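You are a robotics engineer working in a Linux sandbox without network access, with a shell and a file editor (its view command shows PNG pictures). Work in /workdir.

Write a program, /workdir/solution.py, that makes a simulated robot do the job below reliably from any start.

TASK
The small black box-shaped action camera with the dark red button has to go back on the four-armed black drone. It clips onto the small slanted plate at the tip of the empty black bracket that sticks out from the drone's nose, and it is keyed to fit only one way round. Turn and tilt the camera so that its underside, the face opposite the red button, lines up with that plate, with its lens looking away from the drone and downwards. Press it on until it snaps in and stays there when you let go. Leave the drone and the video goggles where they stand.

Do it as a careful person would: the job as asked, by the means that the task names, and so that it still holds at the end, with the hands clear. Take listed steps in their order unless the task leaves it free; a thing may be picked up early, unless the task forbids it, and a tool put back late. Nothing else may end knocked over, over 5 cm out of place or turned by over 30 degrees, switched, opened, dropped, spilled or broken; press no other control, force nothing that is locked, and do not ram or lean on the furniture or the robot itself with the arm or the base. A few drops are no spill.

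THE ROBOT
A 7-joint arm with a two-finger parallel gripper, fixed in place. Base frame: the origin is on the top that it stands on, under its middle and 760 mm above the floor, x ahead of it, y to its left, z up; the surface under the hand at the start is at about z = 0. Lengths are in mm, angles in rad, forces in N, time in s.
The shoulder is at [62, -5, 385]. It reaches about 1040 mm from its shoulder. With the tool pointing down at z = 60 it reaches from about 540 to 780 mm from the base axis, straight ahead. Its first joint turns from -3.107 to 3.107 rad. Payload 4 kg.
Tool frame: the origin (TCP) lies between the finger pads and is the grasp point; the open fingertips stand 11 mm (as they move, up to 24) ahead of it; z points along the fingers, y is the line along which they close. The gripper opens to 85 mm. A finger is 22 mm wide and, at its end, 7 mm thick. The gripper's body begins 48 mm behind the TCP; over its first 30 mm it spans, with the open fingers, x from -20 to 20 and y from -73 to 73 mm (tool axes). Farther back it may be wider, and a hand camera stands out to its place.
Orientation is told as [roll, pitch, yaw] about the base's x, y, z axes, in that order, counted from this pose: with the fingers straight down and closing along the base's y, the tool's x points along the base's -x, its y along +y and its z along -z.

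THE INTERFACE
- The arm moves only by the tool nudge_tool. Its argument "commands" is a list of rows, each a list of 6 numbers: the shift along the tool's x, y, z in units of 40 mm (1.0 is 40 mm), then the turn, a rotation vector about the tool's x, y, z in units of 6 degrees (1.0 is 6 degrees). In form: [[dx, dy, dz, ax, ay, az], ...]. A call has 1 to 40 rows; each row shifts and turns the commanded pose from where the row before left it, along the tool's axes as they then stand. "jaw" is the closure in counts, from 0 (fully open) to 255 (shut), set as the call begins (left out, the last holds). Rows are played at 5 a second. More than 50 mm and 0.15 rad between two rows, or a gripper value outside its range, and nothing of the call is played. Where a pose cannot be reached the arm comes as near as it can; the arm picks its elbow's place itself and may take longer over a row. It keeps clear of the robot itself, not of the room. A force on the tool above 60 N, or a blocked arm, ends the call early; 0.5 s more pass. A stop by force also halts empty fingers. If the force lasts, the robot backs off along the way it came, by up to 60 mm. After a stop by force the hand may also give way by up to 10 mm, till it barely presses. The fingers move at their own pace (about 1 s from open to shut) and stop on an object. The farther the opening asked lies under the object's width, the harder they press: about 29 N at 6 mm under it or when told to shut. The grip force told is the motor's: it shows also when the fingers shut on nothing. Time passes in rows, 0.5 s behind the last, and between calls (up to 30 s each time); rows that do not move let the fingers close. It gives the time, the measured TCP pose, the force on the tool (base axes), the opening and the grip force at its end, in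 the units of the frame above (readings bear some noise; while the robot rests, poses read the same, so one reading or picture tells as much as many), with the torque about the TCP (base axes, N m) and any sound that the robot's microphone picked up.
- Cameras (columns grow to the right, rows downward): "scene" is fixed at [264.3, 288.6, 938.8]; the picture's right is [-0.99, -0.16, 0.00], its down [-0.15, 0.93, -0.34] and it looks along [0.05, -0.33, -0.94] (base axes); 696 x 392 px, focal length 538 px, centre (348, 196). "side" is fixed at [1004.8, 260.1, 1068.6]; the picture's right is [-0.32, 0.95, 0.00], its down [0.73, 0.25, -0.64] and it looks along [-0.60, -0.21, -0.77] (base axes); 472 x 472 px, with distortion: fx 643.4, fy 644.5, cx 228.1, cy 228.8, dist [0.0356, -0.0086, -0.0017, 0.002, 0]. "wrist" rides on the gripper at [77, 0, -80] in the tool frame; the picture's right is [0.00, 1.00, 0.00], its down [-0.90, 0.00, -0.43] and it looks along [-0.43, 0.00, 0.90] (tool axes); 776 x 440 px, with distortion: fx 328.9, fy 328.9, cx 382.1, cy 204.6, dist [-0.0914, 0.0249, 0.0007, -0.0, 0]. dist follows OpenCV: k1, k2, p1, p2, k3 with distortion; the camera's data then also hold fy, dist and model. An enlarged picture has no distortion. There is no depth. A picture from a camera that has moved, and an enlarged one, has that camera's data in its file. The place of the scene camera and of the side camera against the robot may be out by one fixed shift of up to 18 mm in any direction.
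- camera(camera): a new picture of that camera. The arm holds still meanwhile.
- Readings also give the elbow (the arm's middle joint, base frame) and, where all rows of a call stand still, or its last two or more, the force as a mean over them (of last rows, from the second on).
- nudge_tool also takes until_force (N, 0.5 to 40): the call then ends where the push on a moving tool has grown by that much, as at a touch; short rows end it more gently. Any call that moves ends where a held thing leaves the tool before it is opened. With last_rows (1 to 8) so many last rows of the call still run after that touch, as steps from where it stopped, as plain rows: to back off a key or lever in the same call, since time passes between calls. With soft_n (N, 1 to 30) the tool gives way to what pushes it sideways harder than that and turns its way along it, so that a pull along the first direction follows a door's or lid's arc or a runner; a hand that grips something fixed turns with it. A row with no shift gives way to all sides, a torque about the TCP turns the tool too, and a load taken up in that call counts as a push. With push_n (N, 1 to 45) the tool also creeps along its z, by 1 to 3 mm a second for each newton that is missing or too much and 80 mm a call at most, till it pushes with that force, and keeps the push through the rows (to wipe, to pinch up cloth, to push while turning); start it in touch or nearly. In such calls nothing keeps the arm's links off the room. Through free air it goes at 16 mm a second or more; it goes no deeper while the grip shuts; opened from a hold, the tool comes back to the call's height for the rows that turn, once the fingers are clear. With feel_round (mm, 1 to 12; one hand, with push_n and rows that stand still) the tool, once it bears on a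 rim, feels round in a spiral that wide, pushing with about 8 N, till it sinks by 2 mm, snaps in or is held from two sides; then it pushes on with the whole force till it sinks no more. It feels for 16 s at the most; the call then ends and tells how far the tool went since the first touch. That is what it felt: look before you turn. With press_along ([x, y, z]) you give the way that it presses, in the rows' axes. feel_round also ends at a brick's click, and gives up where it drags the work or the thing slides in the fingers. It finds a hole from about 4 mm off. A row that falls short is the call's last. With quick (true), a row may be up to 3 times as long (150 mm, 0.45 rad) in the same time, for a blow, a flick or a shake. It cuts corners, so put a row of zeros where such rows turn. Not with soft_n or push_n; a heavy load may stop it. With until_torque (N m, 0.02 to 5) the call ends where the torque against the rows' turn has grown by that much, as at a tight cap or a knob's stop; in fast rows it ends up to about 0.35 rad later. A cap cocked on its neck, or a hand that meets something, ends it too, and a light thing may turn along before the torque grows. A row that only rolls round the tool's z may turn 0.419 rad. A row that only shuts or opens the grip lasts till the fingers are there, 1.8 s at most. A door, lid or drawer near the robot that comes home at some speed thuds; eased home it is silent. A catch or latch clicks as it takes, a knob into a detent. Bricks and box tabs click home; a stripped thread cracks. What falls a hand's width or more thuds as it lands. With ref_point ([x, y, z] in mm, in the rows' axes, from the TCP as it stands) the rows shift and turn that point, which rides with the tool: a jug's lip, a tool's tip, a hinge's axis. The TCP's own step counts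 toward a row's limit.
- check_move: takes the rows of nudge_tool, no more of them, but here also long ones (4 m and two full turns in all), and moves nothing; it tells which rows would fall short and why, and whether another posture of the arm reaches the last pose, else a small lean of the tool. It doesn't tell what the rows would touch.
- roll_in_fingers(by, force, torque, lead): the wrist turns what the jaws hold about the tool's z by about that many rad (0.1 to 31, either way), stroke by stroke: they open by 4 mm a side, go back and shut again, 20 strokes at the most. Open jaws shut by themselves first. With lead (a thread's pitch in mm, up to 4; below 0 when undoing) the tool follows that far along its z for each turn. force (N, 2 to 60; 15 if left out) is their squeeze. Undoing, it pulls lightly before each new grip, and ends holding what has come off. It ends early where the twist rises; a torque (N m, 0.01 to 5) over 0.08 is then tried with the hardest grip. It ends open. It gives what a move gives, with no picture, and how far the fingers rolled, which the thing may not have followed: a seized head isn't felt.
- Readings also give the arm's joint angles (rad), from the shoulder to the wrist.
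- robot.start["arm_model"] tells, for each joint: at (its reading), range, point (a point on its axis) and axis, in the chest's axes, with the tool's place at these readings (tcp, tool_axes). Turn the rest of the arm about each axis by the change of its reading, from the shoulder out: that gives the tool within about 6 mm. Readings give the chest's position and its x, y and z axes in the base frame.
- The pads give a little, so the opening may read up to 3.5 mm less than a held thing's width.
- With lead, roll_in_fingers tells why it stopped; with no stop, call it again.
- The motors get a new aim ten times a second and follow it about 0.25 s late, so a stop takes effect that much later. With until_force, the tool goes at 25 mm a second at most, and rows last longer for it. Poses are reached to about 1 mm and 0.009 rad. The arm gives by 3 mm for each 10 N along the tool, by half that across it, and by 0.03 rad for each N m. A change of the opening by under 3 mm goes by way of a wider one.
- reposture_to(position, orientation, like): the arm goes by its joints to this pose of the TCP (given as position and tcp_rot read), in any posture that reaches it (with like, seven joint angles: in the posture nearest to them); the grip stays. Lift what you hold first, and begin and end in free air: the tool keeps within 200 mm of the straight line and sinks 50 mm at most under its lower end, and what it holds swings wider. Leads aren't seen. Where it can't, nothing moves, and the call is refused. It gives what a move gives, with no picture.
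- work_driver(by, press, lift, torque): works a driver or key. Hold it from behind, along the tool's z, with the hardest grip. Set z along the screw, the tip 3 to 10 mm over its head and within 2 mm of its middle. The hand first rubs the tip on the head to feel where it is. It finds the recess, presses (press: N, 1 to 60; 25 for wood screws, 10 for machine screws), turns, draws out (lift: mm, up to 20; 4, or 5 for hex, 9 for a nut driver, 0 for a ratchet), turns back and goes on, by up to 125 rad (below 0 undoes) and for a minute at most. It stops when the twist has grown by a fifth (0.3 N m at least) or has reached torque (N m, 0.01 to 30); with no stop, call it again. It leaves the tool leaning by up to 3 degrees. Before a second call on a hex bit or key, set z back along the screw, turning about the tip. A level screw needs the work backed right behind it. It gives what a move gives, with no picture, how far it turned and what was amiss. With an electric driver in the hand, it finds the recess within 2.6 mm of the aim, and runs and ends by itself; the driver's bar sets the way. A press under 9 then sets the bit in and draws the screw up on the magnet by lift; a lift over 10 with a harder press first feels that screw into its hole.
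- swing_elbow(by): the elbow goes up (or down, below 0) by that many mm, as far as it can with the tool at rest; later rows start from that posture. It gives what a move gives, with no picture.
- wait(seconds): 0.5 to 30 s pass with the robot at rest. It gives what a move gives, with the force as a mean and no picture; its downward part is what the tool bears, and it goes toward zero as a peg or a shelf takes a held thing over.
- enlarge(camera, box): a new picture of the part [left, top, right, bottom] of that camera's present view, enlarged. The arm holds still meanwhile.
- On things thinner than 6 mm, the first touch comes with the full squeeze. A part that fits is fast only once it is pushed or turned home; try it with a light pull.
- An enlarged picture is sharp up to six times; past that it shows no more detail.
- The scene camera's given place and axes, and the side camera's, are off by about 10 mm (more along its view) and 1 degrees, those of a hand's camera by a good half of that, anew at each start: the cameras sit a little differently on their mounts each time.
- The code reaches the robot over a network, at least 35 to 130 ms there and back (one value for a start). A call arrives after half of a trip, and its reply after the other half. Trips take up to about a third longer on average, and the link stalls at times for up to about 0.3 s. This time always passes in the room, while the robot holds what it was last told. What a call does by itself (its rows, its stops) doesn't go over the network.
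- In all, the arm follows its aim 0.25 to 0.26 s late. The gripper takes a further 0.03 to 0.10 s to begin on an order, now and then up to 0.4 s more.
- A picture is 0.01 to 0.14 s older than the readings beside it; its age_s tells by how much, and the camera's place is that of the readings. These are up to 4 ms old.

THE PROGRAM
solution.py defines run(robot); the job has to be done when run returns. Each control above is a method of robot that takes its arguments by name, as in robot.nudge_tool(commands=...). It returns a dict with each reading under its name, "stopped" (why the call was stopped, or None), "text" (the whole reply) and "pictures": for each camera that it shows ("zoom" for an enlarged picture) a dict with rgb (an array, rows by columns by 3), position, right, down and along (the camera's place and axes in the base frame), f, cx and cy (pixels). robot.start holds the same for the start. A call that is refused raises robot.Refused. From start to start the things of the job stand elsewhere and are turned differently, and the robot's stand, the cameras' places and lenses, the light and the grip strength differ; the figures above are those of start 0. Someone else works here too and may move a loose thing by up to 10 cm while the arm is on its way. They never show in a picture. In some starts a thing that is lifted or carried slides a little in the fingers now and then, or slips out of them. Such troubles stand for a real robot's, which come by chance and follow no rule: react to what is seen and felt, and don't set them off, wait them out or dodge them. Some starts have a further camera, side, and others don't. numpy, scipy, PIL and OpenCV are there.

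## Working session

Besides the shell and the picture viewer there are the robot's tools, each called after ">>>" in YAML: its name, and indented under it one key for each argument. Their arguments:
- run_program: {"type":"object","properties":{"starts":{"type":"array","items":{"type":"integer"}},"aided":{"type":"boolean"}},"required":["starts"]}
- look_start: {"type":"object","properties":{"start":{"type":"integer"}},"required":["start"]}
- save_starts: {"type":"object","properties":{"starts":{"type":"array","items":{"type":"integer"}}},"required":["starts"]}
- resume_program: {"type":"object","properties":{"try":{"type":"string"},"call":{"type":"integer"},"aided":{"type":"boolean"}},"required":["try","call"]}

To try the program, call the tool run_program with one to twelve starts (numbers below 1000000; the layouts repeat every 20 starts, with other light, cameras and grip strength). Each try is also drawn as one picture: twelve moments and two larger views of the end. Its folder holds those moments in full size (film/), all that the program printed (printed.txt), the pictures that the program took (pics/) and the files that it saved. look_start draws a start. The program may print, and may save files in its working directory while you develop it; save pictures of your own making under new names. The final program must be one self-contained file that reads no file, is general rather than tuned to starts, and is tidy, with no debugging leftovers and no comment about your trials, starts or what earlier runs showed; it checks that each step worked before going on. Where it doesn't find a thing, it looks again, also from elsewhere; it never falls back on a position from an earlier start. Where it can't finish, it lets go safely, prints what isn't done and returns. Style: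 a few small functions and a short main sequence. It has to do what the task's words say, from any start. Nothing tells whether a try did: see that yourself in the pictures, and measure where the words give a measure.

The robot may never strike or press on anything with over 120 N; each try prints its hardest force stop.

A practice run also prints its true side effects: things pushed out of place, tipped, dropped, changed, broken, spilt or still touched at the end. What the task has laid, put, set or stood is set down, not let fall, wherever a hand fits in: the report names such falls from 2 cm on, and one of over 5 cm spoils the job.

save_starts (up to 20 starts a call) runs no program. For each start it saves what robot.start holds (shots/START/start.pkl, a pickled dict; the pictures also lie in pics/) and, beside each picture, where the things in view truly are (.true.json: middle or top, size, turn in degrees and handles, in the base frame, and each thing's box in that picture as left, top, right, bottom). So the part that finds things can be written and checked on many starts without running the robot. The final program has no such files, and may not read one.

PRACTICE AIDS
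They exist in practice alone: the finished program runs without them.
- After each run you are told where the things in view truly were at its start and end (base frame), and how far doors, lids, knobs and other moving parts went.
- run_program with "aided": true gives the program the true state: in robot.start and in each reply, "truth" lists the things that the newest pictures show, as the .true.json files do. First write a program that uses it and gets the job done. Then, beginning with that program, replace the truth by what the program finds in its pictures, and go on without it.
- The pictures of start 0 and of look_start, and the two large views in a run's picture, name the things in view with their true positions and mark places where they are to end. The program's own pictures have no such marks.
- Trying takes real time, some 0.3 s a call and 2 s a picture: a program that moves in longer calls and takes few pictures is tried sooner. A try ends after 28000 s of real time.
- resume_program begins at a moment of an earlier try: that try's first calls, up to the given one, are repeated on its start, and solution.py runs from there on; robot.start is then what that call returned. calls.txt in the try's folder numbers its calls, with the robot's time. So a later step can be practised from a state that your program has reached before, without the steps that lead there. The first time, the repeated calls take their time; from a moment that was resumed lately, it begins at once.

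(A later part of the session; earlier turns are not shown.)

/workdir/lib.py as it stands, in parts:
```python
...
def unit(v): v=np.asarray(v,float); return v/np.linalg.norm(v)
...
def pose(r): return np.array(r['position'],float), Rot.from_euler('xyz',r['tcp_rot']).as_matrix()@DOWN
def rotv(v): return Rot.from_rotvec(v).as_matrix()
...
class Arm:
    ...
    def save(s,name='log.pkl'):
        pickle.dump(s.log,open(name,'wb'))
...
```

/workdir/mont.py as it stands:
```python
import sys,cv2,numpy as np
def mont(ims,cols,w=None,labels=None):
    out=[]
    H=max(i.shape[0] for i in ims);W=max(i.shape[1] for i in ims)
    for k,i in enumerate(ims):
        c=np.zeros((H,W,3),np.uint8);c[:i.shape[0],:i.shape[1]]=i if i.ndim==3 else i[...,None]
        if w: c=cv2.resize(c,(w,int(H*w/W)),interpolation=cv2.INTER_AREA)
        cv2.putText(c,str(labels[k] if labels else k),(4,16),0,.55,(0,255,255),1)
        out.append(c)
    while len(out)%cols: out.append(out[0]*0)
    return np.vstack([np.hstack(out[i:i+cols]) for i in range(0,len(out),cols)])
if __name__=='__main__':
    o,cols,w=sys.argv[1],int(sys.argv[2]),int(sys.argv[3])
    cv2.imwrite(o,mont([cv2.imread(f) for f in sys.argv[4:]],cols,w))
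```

View /workdir/view/a.png

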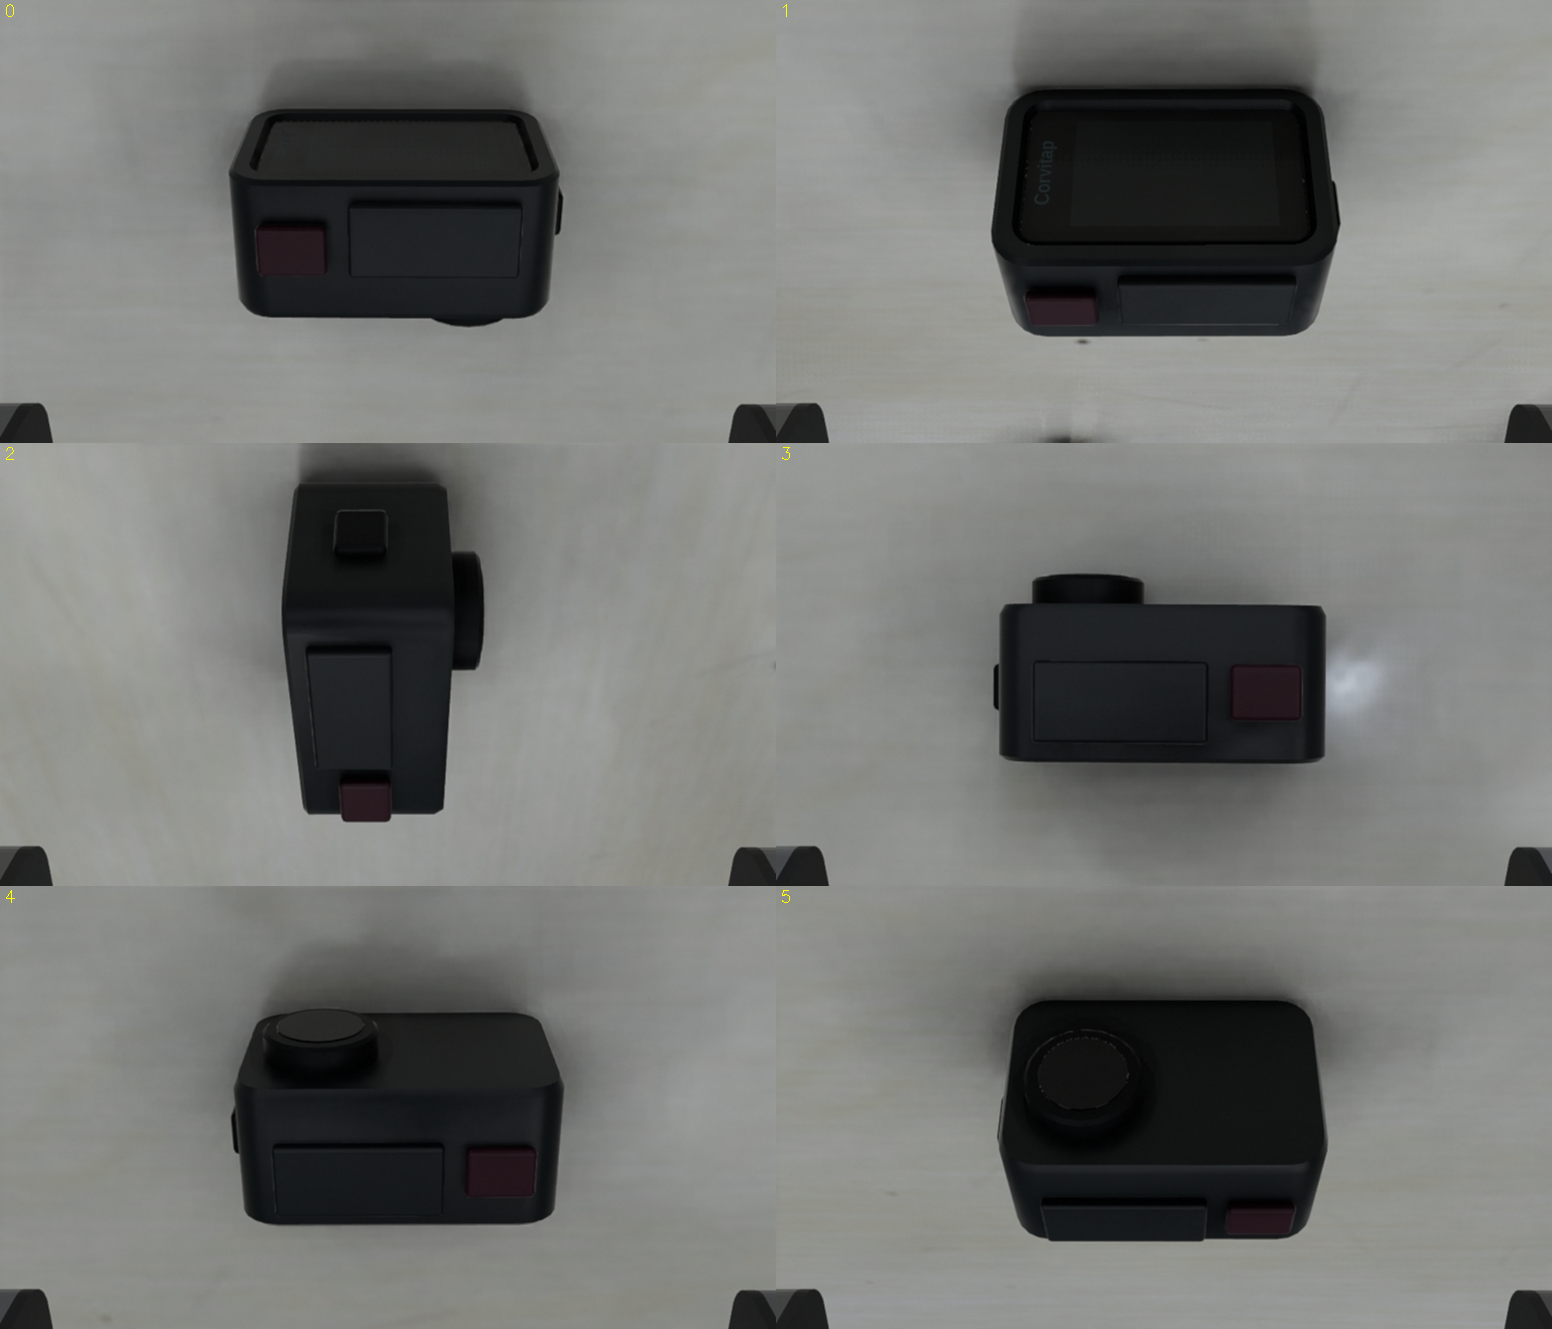

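View /workdir/view/b.png

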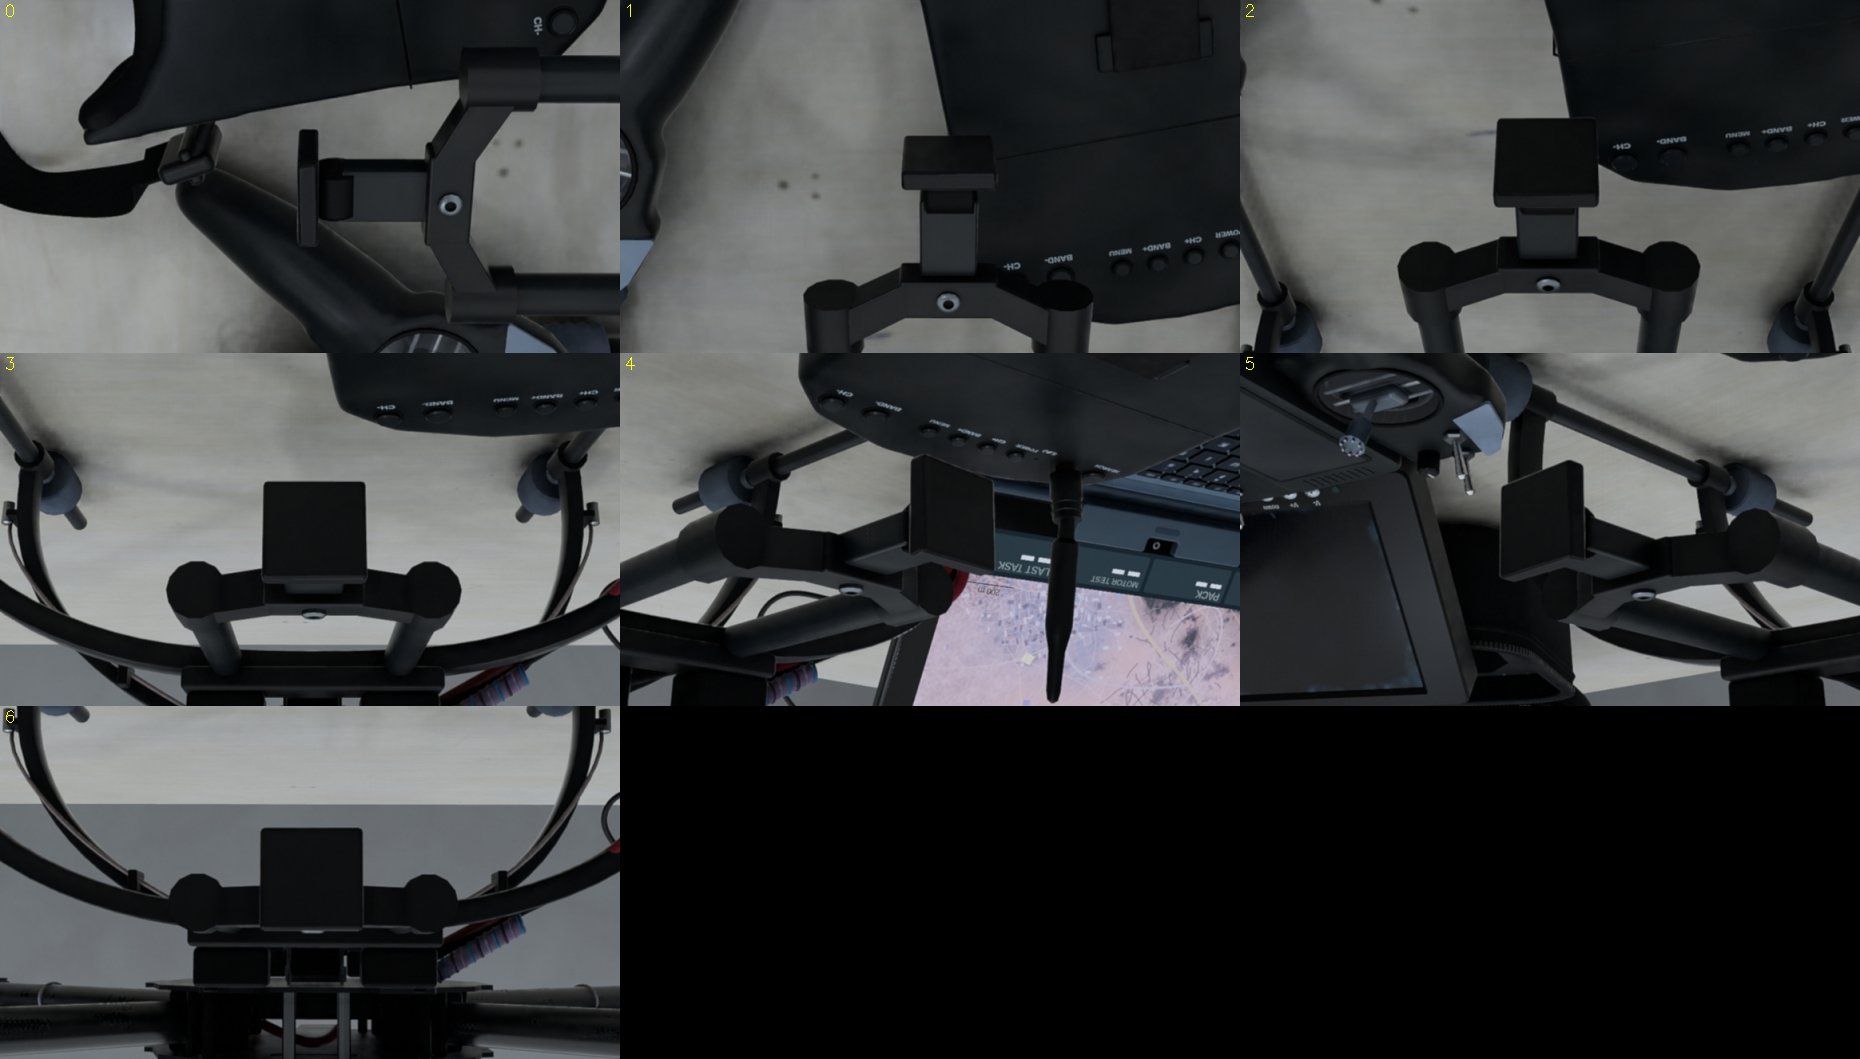

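View /workdir/view/c.png

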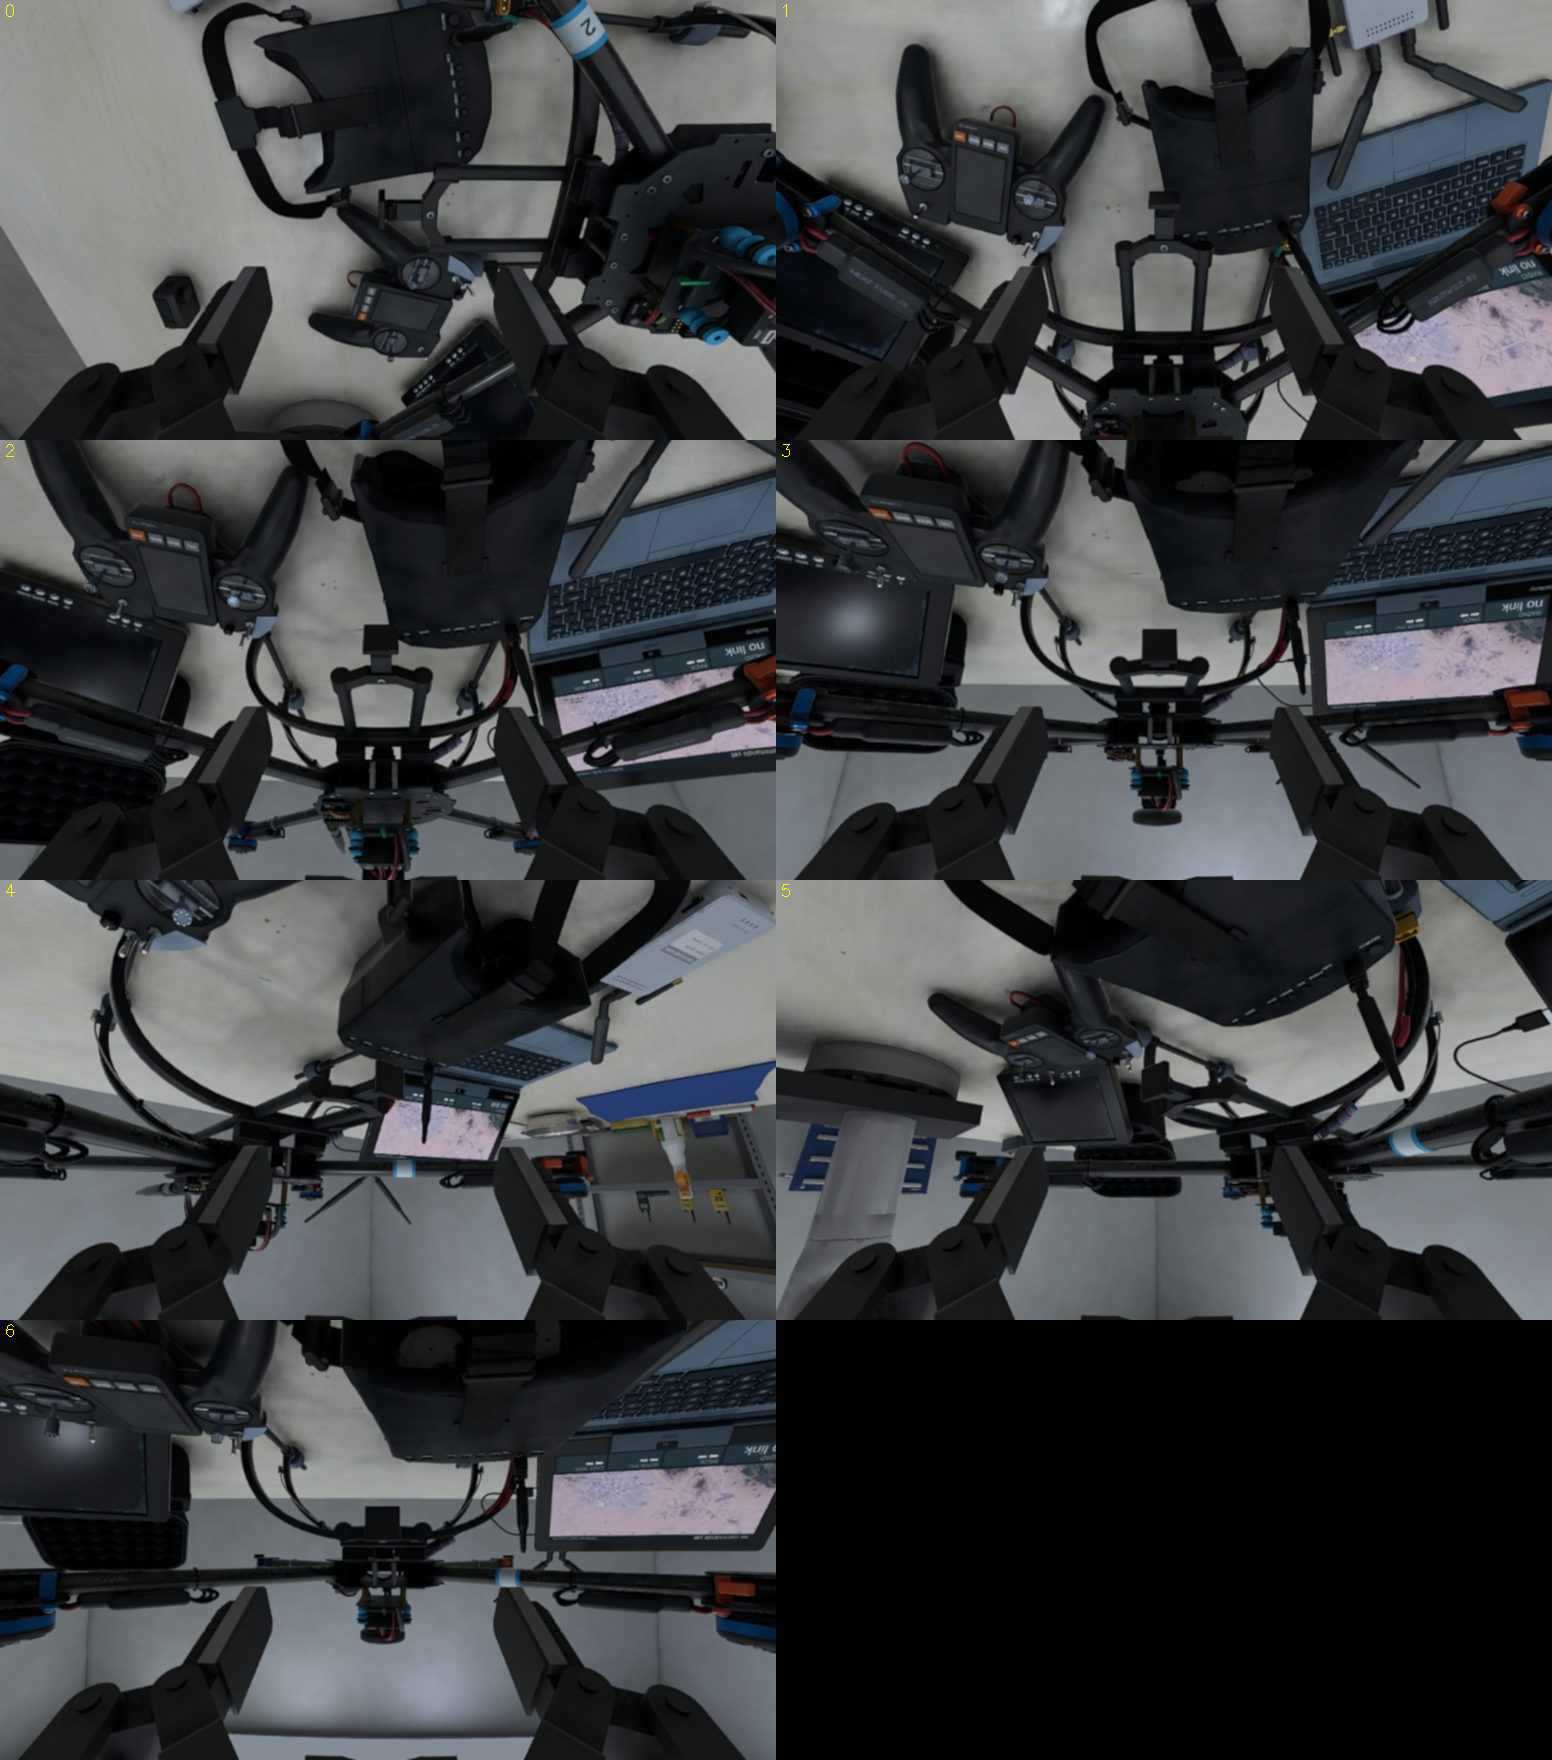

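```bash
cd /workdir; cat > vw.py <<'E'
import sys,cv2,numpy as np
from mont import mont
def br(im,g=0.55): return (255*(im/255.)**g).astype(np.uint8)
def crop(f,box,s=3,g=.55):
    im=cv2.imread(f) if isinstance(f,str) else f
    x0,y0,x1,y1=box
    c=cv2.resize(br(im[y0:y1,x0:x1],g),None,fx=s,fy=s,interpolation=cv2.INTER_CUBIC)
    for x in range((x0+19)//20*20,x1,20):
        X=int((x-x0+.5)*s); cv2.line(c,(X,0),(X,8),(0,255,0),1); cv2.putText(c,str(x),(X-12,20),0,.35,(0,255,0),1)
    for y in range((y0+19)//20*20,y1,20):
        Y=int((y-y0+.5)*s); cv2.line(c,(0,Y),(8,Y),(0,255,0),1); cv2.putText(c,str(y),(10,Y+4),0,.35,(0,255,0),1)
    return c
E
python3 - <<'E'
from vw import *
P='runs/003_start1/pics/'
cv2.imwrite('view/a.png',mont([crop(P+f+'_zoom.png',b) for f,b in (('026',(330,110,630,340)),('030',(260,150,560,420)),('040',(240,100,540,340)),('043',(280,100,580,340)))],2))
E
```

```text
(no output)
```

View /workdir/view/a.png

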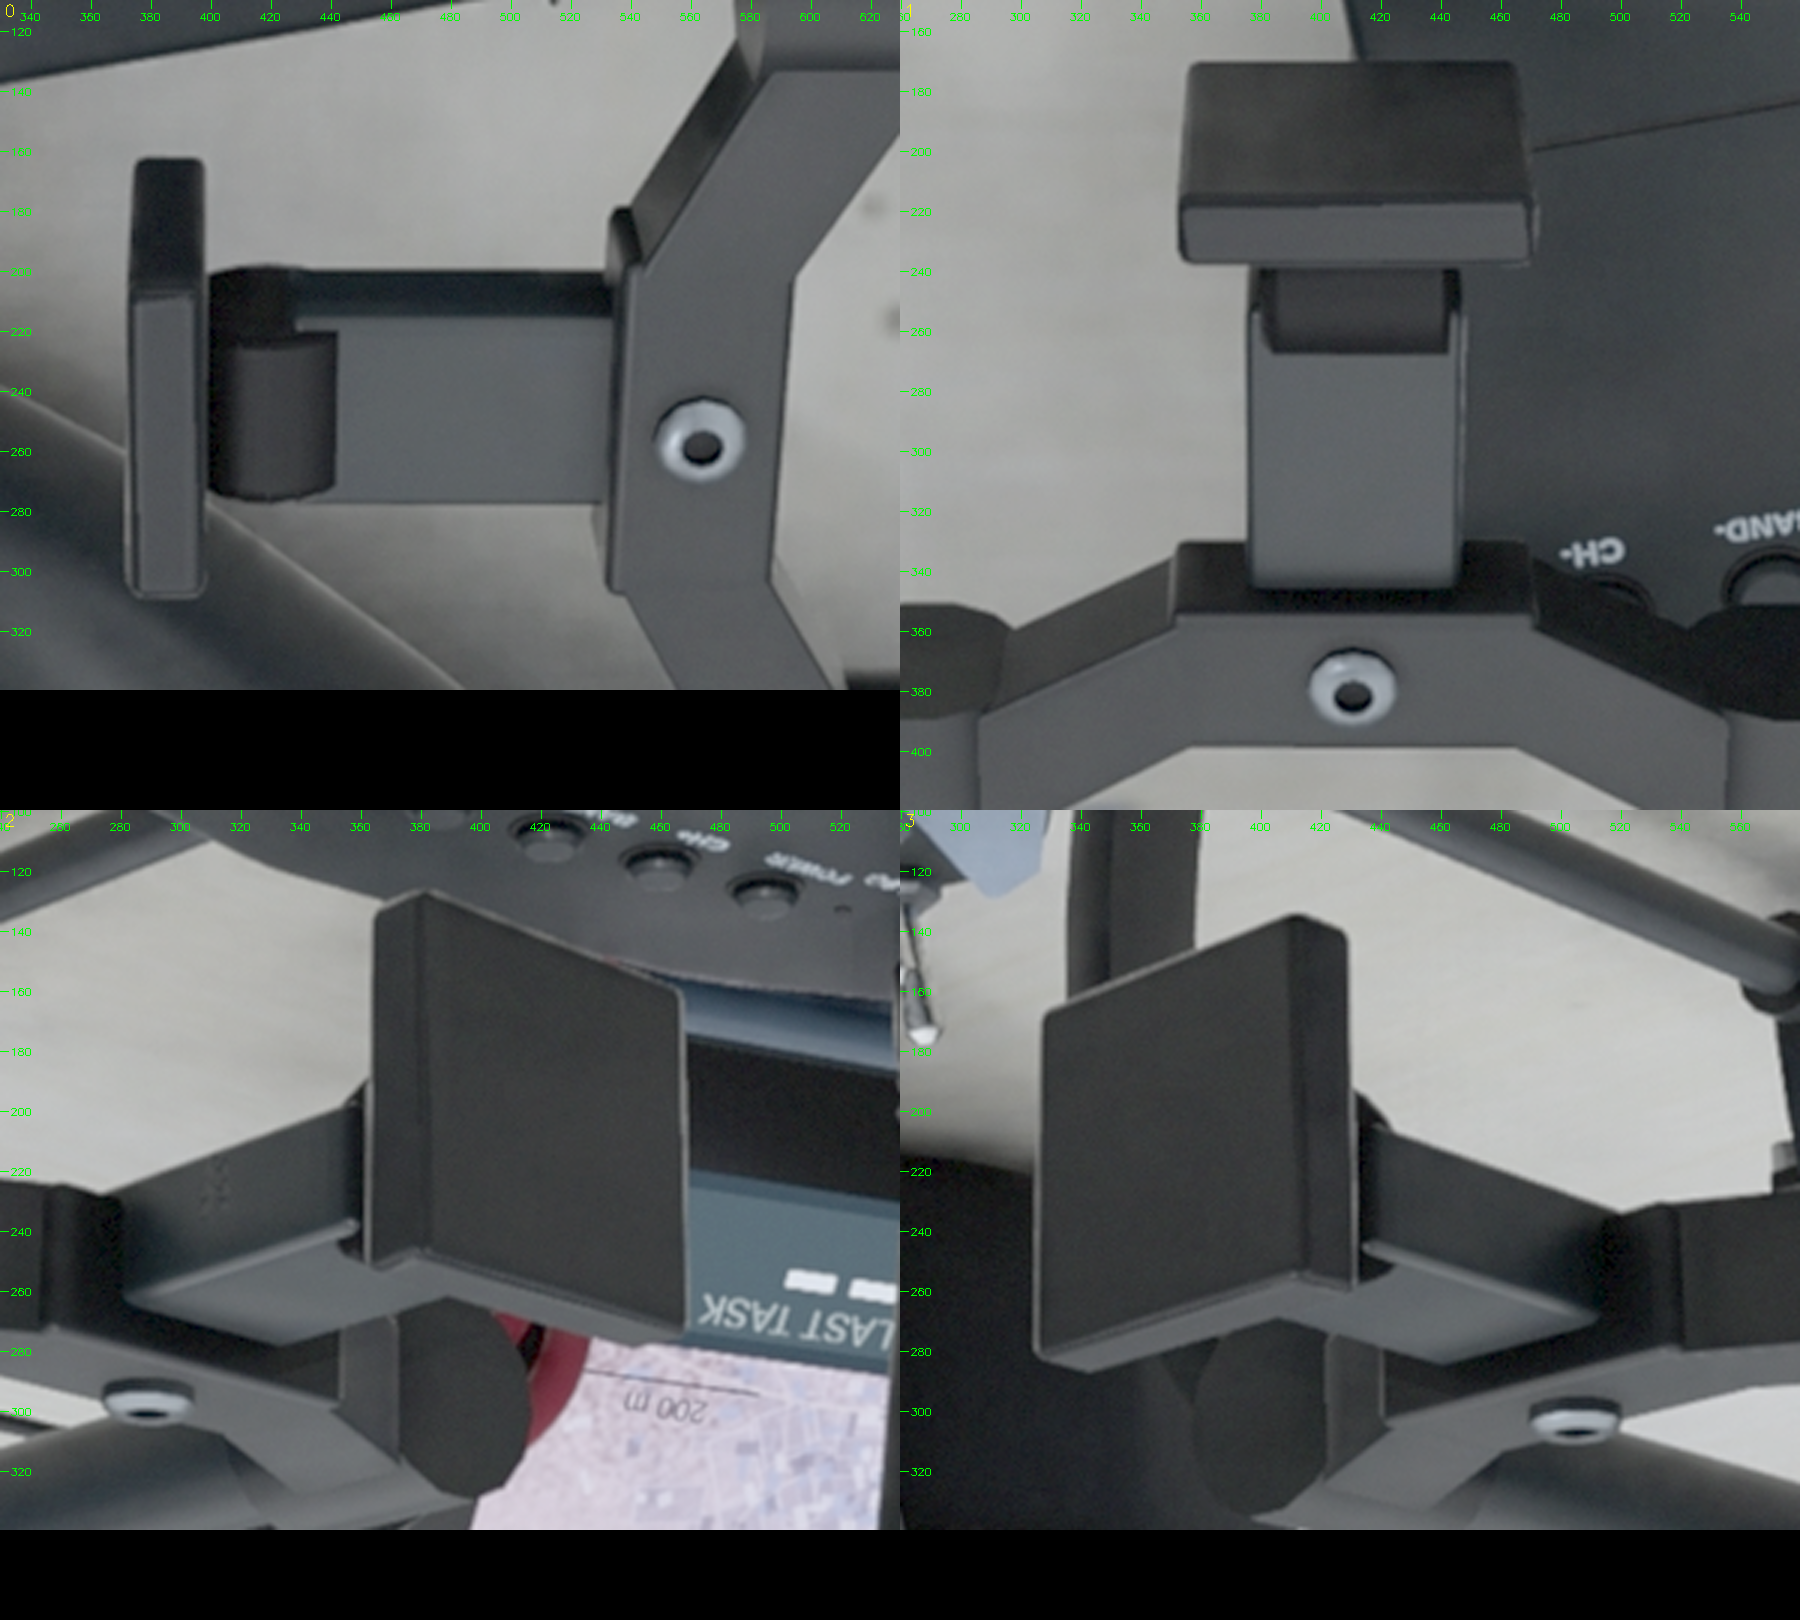

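```bash
cd /workdir; cat > ba.py <<'E'
import pickle,numpy as np,cv2,itertools
from scipy.optimize import least_squares
from lib import *
def load(run):
    V=[]
    for r,last in pickle.load(open(f'runs/{run}/log.pkl','rb')):
        for n,p in r['pictures'].items():
            if n not in('wrist','zoom'): continue
            p=dict(p);p['name']=n;p['R']=np.array([p['right'],p['down'],p['along']]).T
            U,_,Vt=np.linalg.svd(p['R']);p['R']=U@Vt
            p['tcp']=pose(last);p['truth']=r.get('truth');V.append(p)
    return V
def K(v): return np.array([[v['f'],0,v['cx']],[0,v.get('fy',v['f']),v['cy']],[0,0,1]])
def norm(v,uv): return cv2.undistortPoints(np.array(uv,float).reshape(-1,1,2),K(v),np.array(v.get('dist',np.zeros(5)),float)).reshape(-1,2)
def cam(v,h): return v['position']+v['R']@h[:3], v['R']@rotv(h[3:6])
def rays(v,uv,h):
    c,R=cam(v,h);n=norm(v,uv);d=np.c_[n,np.ones(len(n))]@R.T
    return c,d/np.linalg.norm(d,axis=1)[:,None]
def proj(v,X,h):
    c,R=cam(v,h);Y=(np.array(X,float).reshape(-1,3)-c)@R
    return cv2.projectPoints(Y,np.zeros(3),np.zeros(3),K(v),np.array(v.get('dist',np.zeros(5)),float))[0].reshape(-1,2)
def tri(obs,h):
    A=np.zeros((3,3));b=np.zeros(3)
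    for v,uv in obs:
        c,d=rays(v,[uv],h);P=np.eye(3)-np.outer(d[0],d[0]);A+=P;b+=P@c
    X=np.linalg.solve(A,b)
    return X,[np.linalg.norm(proj(v,X,h)[0]-uv).round(1) for v,uv in obs]
def handeye(V):
    s=cv2.SIFT_create(3000,contrastThreshold=.015)
    F=[]
    for v in V:
        g=(255*(cv2.cvtColor(v['rgb'],cv2.COLOR_RGB2GRAY)/255.)**.6).astype(np.uint8)
        k,d=s.detectAndCompute(g,None);F.append((np.array([x.pt for x in k])-.25,d))
    M=[]
    for i,j in itertools.combinations(range(len(V)),2):
        if np.linalg.norm(V[i]['position']-V[j]['position'])<20 or F[i][1] is None or F[j][1] is None: continue
        m=[a for a,b in cv2.BFMatcher().knnMatch(F[i][1],F[j][1],k=2) if a.distance<.7*b.distance]
        if len(m)>5:
            a=F[i][0][[x.queryIdx for x in m]];b=F[j][0][[x.trainIdx for x in m]]
            ok=np.linalg.norm(a-b,axis=1)>5
            if ok.sum()>3: M.append((i,j,a[ok],b[ok]))
    def res(h):
        out=[]
        for i,j,a,b in M:
            c1,d1=rays(V[i],a,h);c2,d2=rays(V[j],b,h);t=unit(c2-c1)
            n1=np.cross(t,d1);n2=np.cross(t,d2)
            out.append((n1*d2).sum(1)/np.sqrt((n1**2).sum(1)+(n2**2).sum(1))*330)
        return np.concatenate(out)
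    h=np.zeros(6)
    for sc in(5,2,.7,.3):
        r=least_squares(res,h,loss='cauchy',f_scale=sc,x_scale=[1,1,1,.005,.005,.005]);h=r.x
    e=res(h);print('handeye',h[:3].round(2),np.degrees(h[3:]).round(2),len(e),(abs(e)<.5).sum(),np.median(abs(e)))
    return h
if __name__=='__main__':
    V=load('003_start1');h=handeye(V);np.save('h1.npy',h)
    for v in V[::2]:
        p,R=v['tcp'];print((R.T@(v['position']-p)).round(2),(R.T@v['R'])[:,2].round(4))
E
python3 ba.py
```

```text
handeye [ 0.51  0.21 -5.57] [-0.22 -0.33  0.07] 4160 754 40.37014958370866
[ 76.4   -0.4  -79.92] [-0.4296  0.0011  0.903 ]
[ 76.92  -0.61 -79.66] [-0.4295  0.0028  0.903 ]
[ 76.63   0.14 -79.81] [-4.285e-01  5.000e-04  9.036e-01]
[ 78.32   0.84 -79.36] [-4.321e-01 -3.000e-04  9.018e-01]
[ 7.674e+01 -7.000e-02 -7.955e+01] [-0.4296 -0.0017  0.903 ]
[ 77.52   0.48 -79.76] [-0.4317 -0.0018  0.902 ]
[ 76.74   0.85 -79.46] [-4.299e-01 -7.000e-04  9.029e-01]
[ 76.4   -0.16 -80.2 ] [-4.289e-01  8.000e-04  9.033e-01]
[ 77.01  -0.41 -79.79] [-0.4297  0.0027  0.903 ]
[ 78.03  -0.47 -78.53] [-4.339e-01  2.000e-04  9.009e-01]
[ 76.67  -0.42 -79.54] [-4.311e-01 -9.000e-04  9.023e-01]
[ 76.79   0.44 -79.3 ] [-4.275e-01 -4.000e-04  9.040e-01]
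[ 77.2   -0.   -79.57] [-4.308e-01 -9.000e-04  9.024e-01]
```

```bash
cd /workdir; cat > m1.py <<'E'
from ba import *
np.set_printoptions(precision=1,suppress=True)
V=load('003_start1');h=np.load('h1.npy');Z=V[1::2]
a,b,c,d=Z[6],Z[7],Z[10],Z[11]
for n,o in dict(screw=[(a,(563.5,256)),(b,(411,378)),(c,(289,297)),(d,(505,304))],
 bl=[(b,(356,171)),(c,(381,126)),(d,(327,168))],br=[(b,(465,171)),(c,(467,160)),(d,(412,134))],
 tl=[(a,(372,309)),(b,(353,216)),(c,(381,247)),(d,(325,281))],tr=[(a,(373,206)),(b,(471,216)),(c,(469,272)),(d,(414,254))],
 tlb=[(a,(398,309)),(b,(353,238)),(c,(362,252))],trb=[(a,(398,206)),(b,(471,238)),(d,(431,260))]).items():
    print(n,*tri(o,h))
from vw import *
cv2.imwrite('view/a.png',mont([crop(Z[i]['rgb'][...,::-1],bx,2.3) for i,bx in ((0,(210,90,590,350)),(3,(200,100,580,360)),(4,(210,100,590,360)),(5,(200,100,580,370)),(2,(200,20,580,400)),(1,(200,70,580,350)))],2))
E
python3 m1.py
```

```text
screw [ 557.2 -141.3  154.4] [np.float64(0.9), np.float64(0.4), np.float64(0.8), np.float64(0.2)]
bl [ 546.6 -106.1  134.1] [np.float64(1.1), np.float64(0.8), np.float64(1.1)]
br [ 567.8 -106.1  134.1] [np.float64(1.4), np.float64(0.6), np.float64(1.5)]
tl [ 546.6 -105.8  155.3] [np.float64(1.3), np.float64(1.4), np.float64(0.7), np.float64(1.6)]
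tr [ 567.8 -106.   155. ] [np.float64(0.7), np.float64(1.1), np.float64(0.2), np.float64(0.6)]
tlb [ 546.5 -110.4  155.2] [np.float64(0.4), np.float64(0.5), np.float64(1.0)]
trb [ 567.8 -110.4  155.1] [np.float64(0.9), np.float64(1.3), np.float64(2.2)]
```

View /workdir/view/a.png

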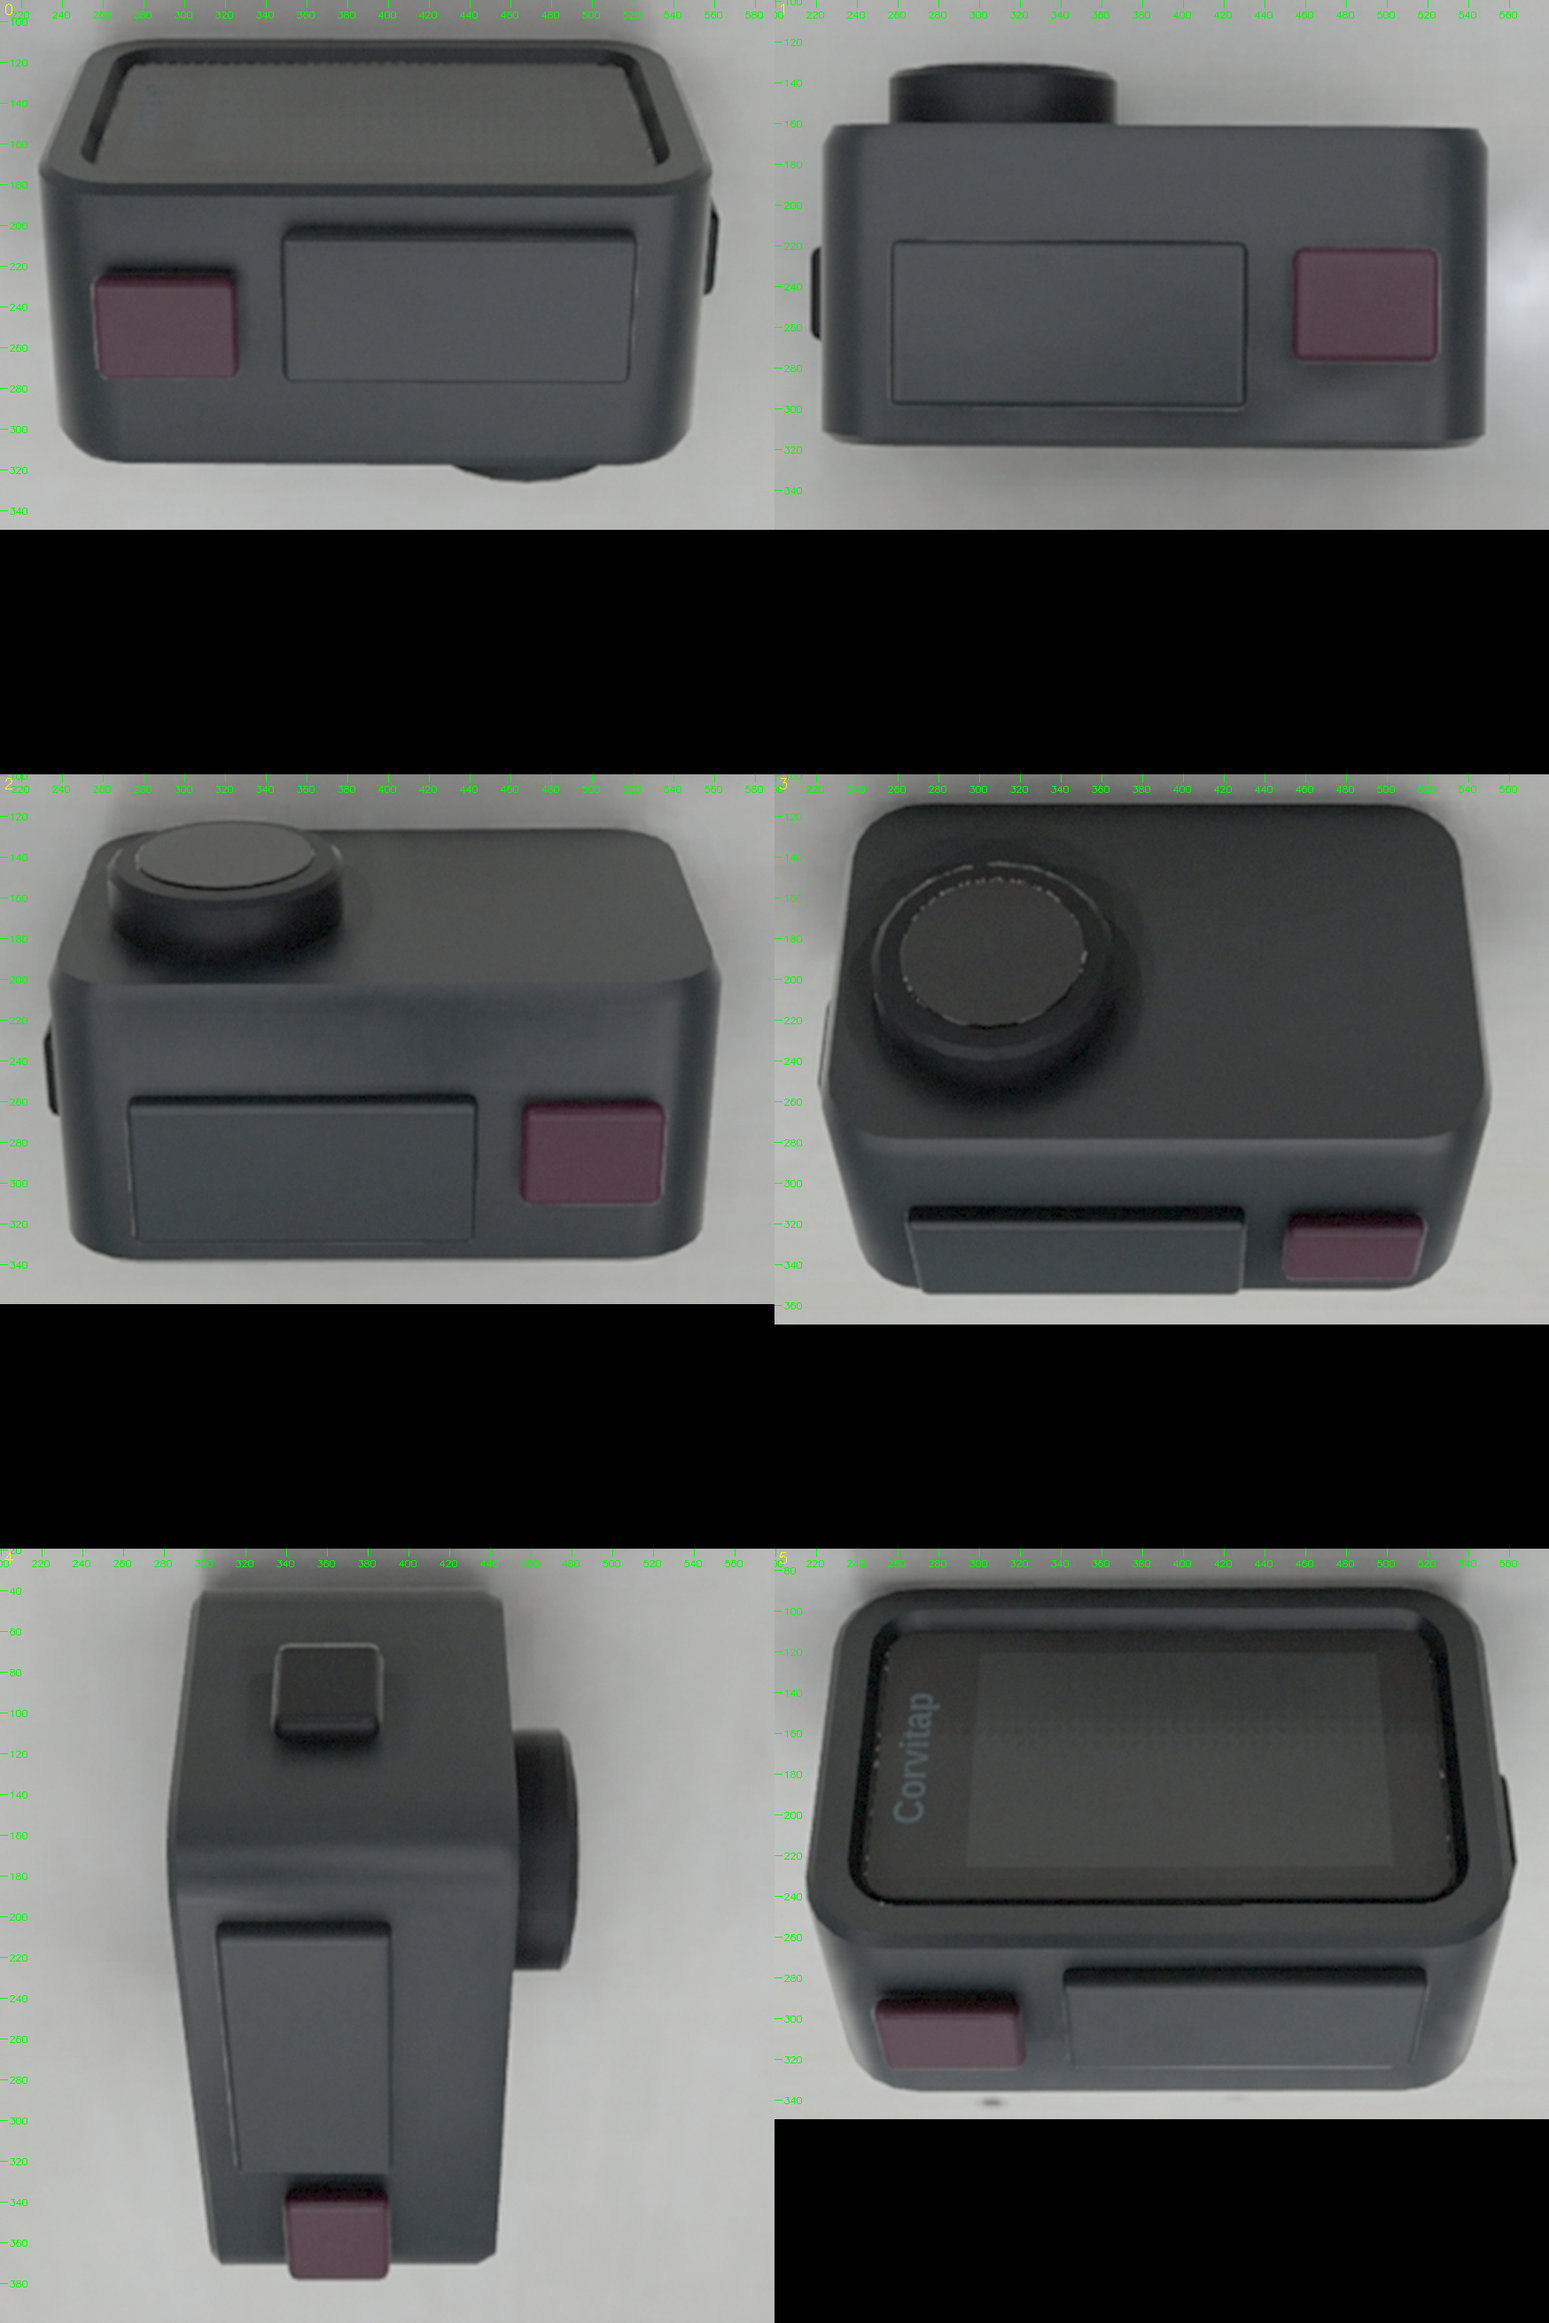

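```bash
cd /workdir; cat > m2.py <<'E'
from ba import *
np.set_printoptions(precision=1,suppress=True)
V=load('003_start1');h=np.load('h1.npy');Z=V[1::2]
a,b,c,d,e,f=Z[0],Z[3],Z[4],Z[5],Z[2],Z[1]
for n,o in dict(
 red_xmin_rear=[(a,(256,226)),(b,(525,277)),(c,(534,311)),(f,(250,292))],
 red_xmax_front=[(a,(326,275)),(b,(454,221)),(c,(466,262)),(d,(450,318)),(e,(391,337))],
 hatch_xmax_rear=[(a,(521,205)),(b,(258,298)),(c,(275,329)),(e,(307,206)),(f,(519,280))],
 hatch_xmin_front=[(a,(350,276)),(b,(431,218)),(c,(443,260)),(d,(430,316))],
 lens=[(c,(320,138.5)),(d,(307.5,186))],
 ).items():
    print(n,*tri(o,h))
def onplane(v,uv,ax,val):
    c,d=rays(v,[uv],h);return c+d[0]*(val-c[ax])/d[0][ax]
for uv in((400,160),(400,318),(223,240),(549,240),(257,150),(367,150),(312,131),(218,221),(218,266)):print(uv,onplane(b,uv,2,44),onplane(b,uv,2,38),onplane(b,uv,2,26))
for uv in((400,114),(400,278),(233,200),(543,200)):print(uv,onplane(d,uv,1,163),onplane(d,uv,1,164))
for uv in((400,89),(400,260),(400,98),(400,245),(241,190),(538,190)):print(uv,onplane(f,uv,1,193),onplane(f,uv,1,194))
for uv in((336,66),(386,66),(335,106),(386,106)):print(uv,onplane(e,uv,0,385))
E
python3 m2.py
```

```text
red_xmin_rear [323.6 185.4  46.3] [np.float64(3.1), np.float64(2.2), np.float64(1.3), np.float64(3.0)]
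red_xmax_front [336.9 174.4  46.1] [np.float64(1.9), np.float64(3.3), np.float64(1.5), np.float64(2.1), np.float64(1.5)]
hatch_xmax_rear [374.5 189.4  45.9] [np.float64(1.7), np.float64(3.3), np.float64(2.9), np.float64(3.0), np.float64(0.9)]
hatch_xmin_front [341.3 174.1  45.8] [np.float64(2.5), np.float64(2.2), np.float64(1.6), np.float64(2.1)]
lens [365.8 156.8  25.6] [np.float64(1.3), np.float64(1.3)]
(400, 160) [347.1 163.4  44. ] [347.  163.1  38. ] [347.  162.6  26. ]
(400, 318) [346.9 193.8  44. ] [346.9 194.6  38. ] [346.8 196.   26. ]
(223, 240) [381.2 178.9  44. ] [382.2 179.2  38. ] [384.4 179.6  26. ]
(549, 240) [318.3 178.6  44. ] [317.3 178.9  38. ] [315.4 179.3  26. ]
(257, 150) [374.6 161.5  44. ] [375.5 161.2  38. ] [377.2 160.6  26. ]
(367, 150) [353.4 161.5  44. ] [353.6 161.1  38. ] [354.  160.5  26. ]
(312, 131) [364.  157.8  44. ] [364.6 157.4  38. ] [365.6 156.5  26. ]
(218, 221) [382.1 175.3  44. ] [383.2 175.4  38. ] [385.5 175.6  26. ]
(218, 266) [382.1 184.   44. ] [383.2 184.4  38. ] [385.4 185.2  26. ]
(400, 114) [347.  163.    1.6] [346.9 164.    0.7]
(400, 278) [347.2 163.   43.1] [347.2 164.   42.5]
(233, 200) [381.2 163.   24.6] [381.4 164.   23.9]
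(543, 200) [317.9 163.   24.6] [317.7 164.   23.9]
(400, 89) [352.6 193.    1.5] [352.6 194.    2.4]
(400, 260) [352.3 193.   43.6] [352.2 194.   44.2]
(400, 98) [352.6 193.    4. ] [352.6 194.    4.9]
(400, 245) [352.3 193.   40.3] [352.3 194.   40.9]
(241, 190) [321.6 193.   27.4] [321.8 194.   28.2]
(538, 190) [379.1 193.   27.8] [378.9 194.   28.5]
(336, 66) [385.  184.3  18.4]
(386, 66) [385.  174.8  18.5]
(335, 106) [385.  184.1  30.5]
(386, 106) [385.  174.8  30.5]
```

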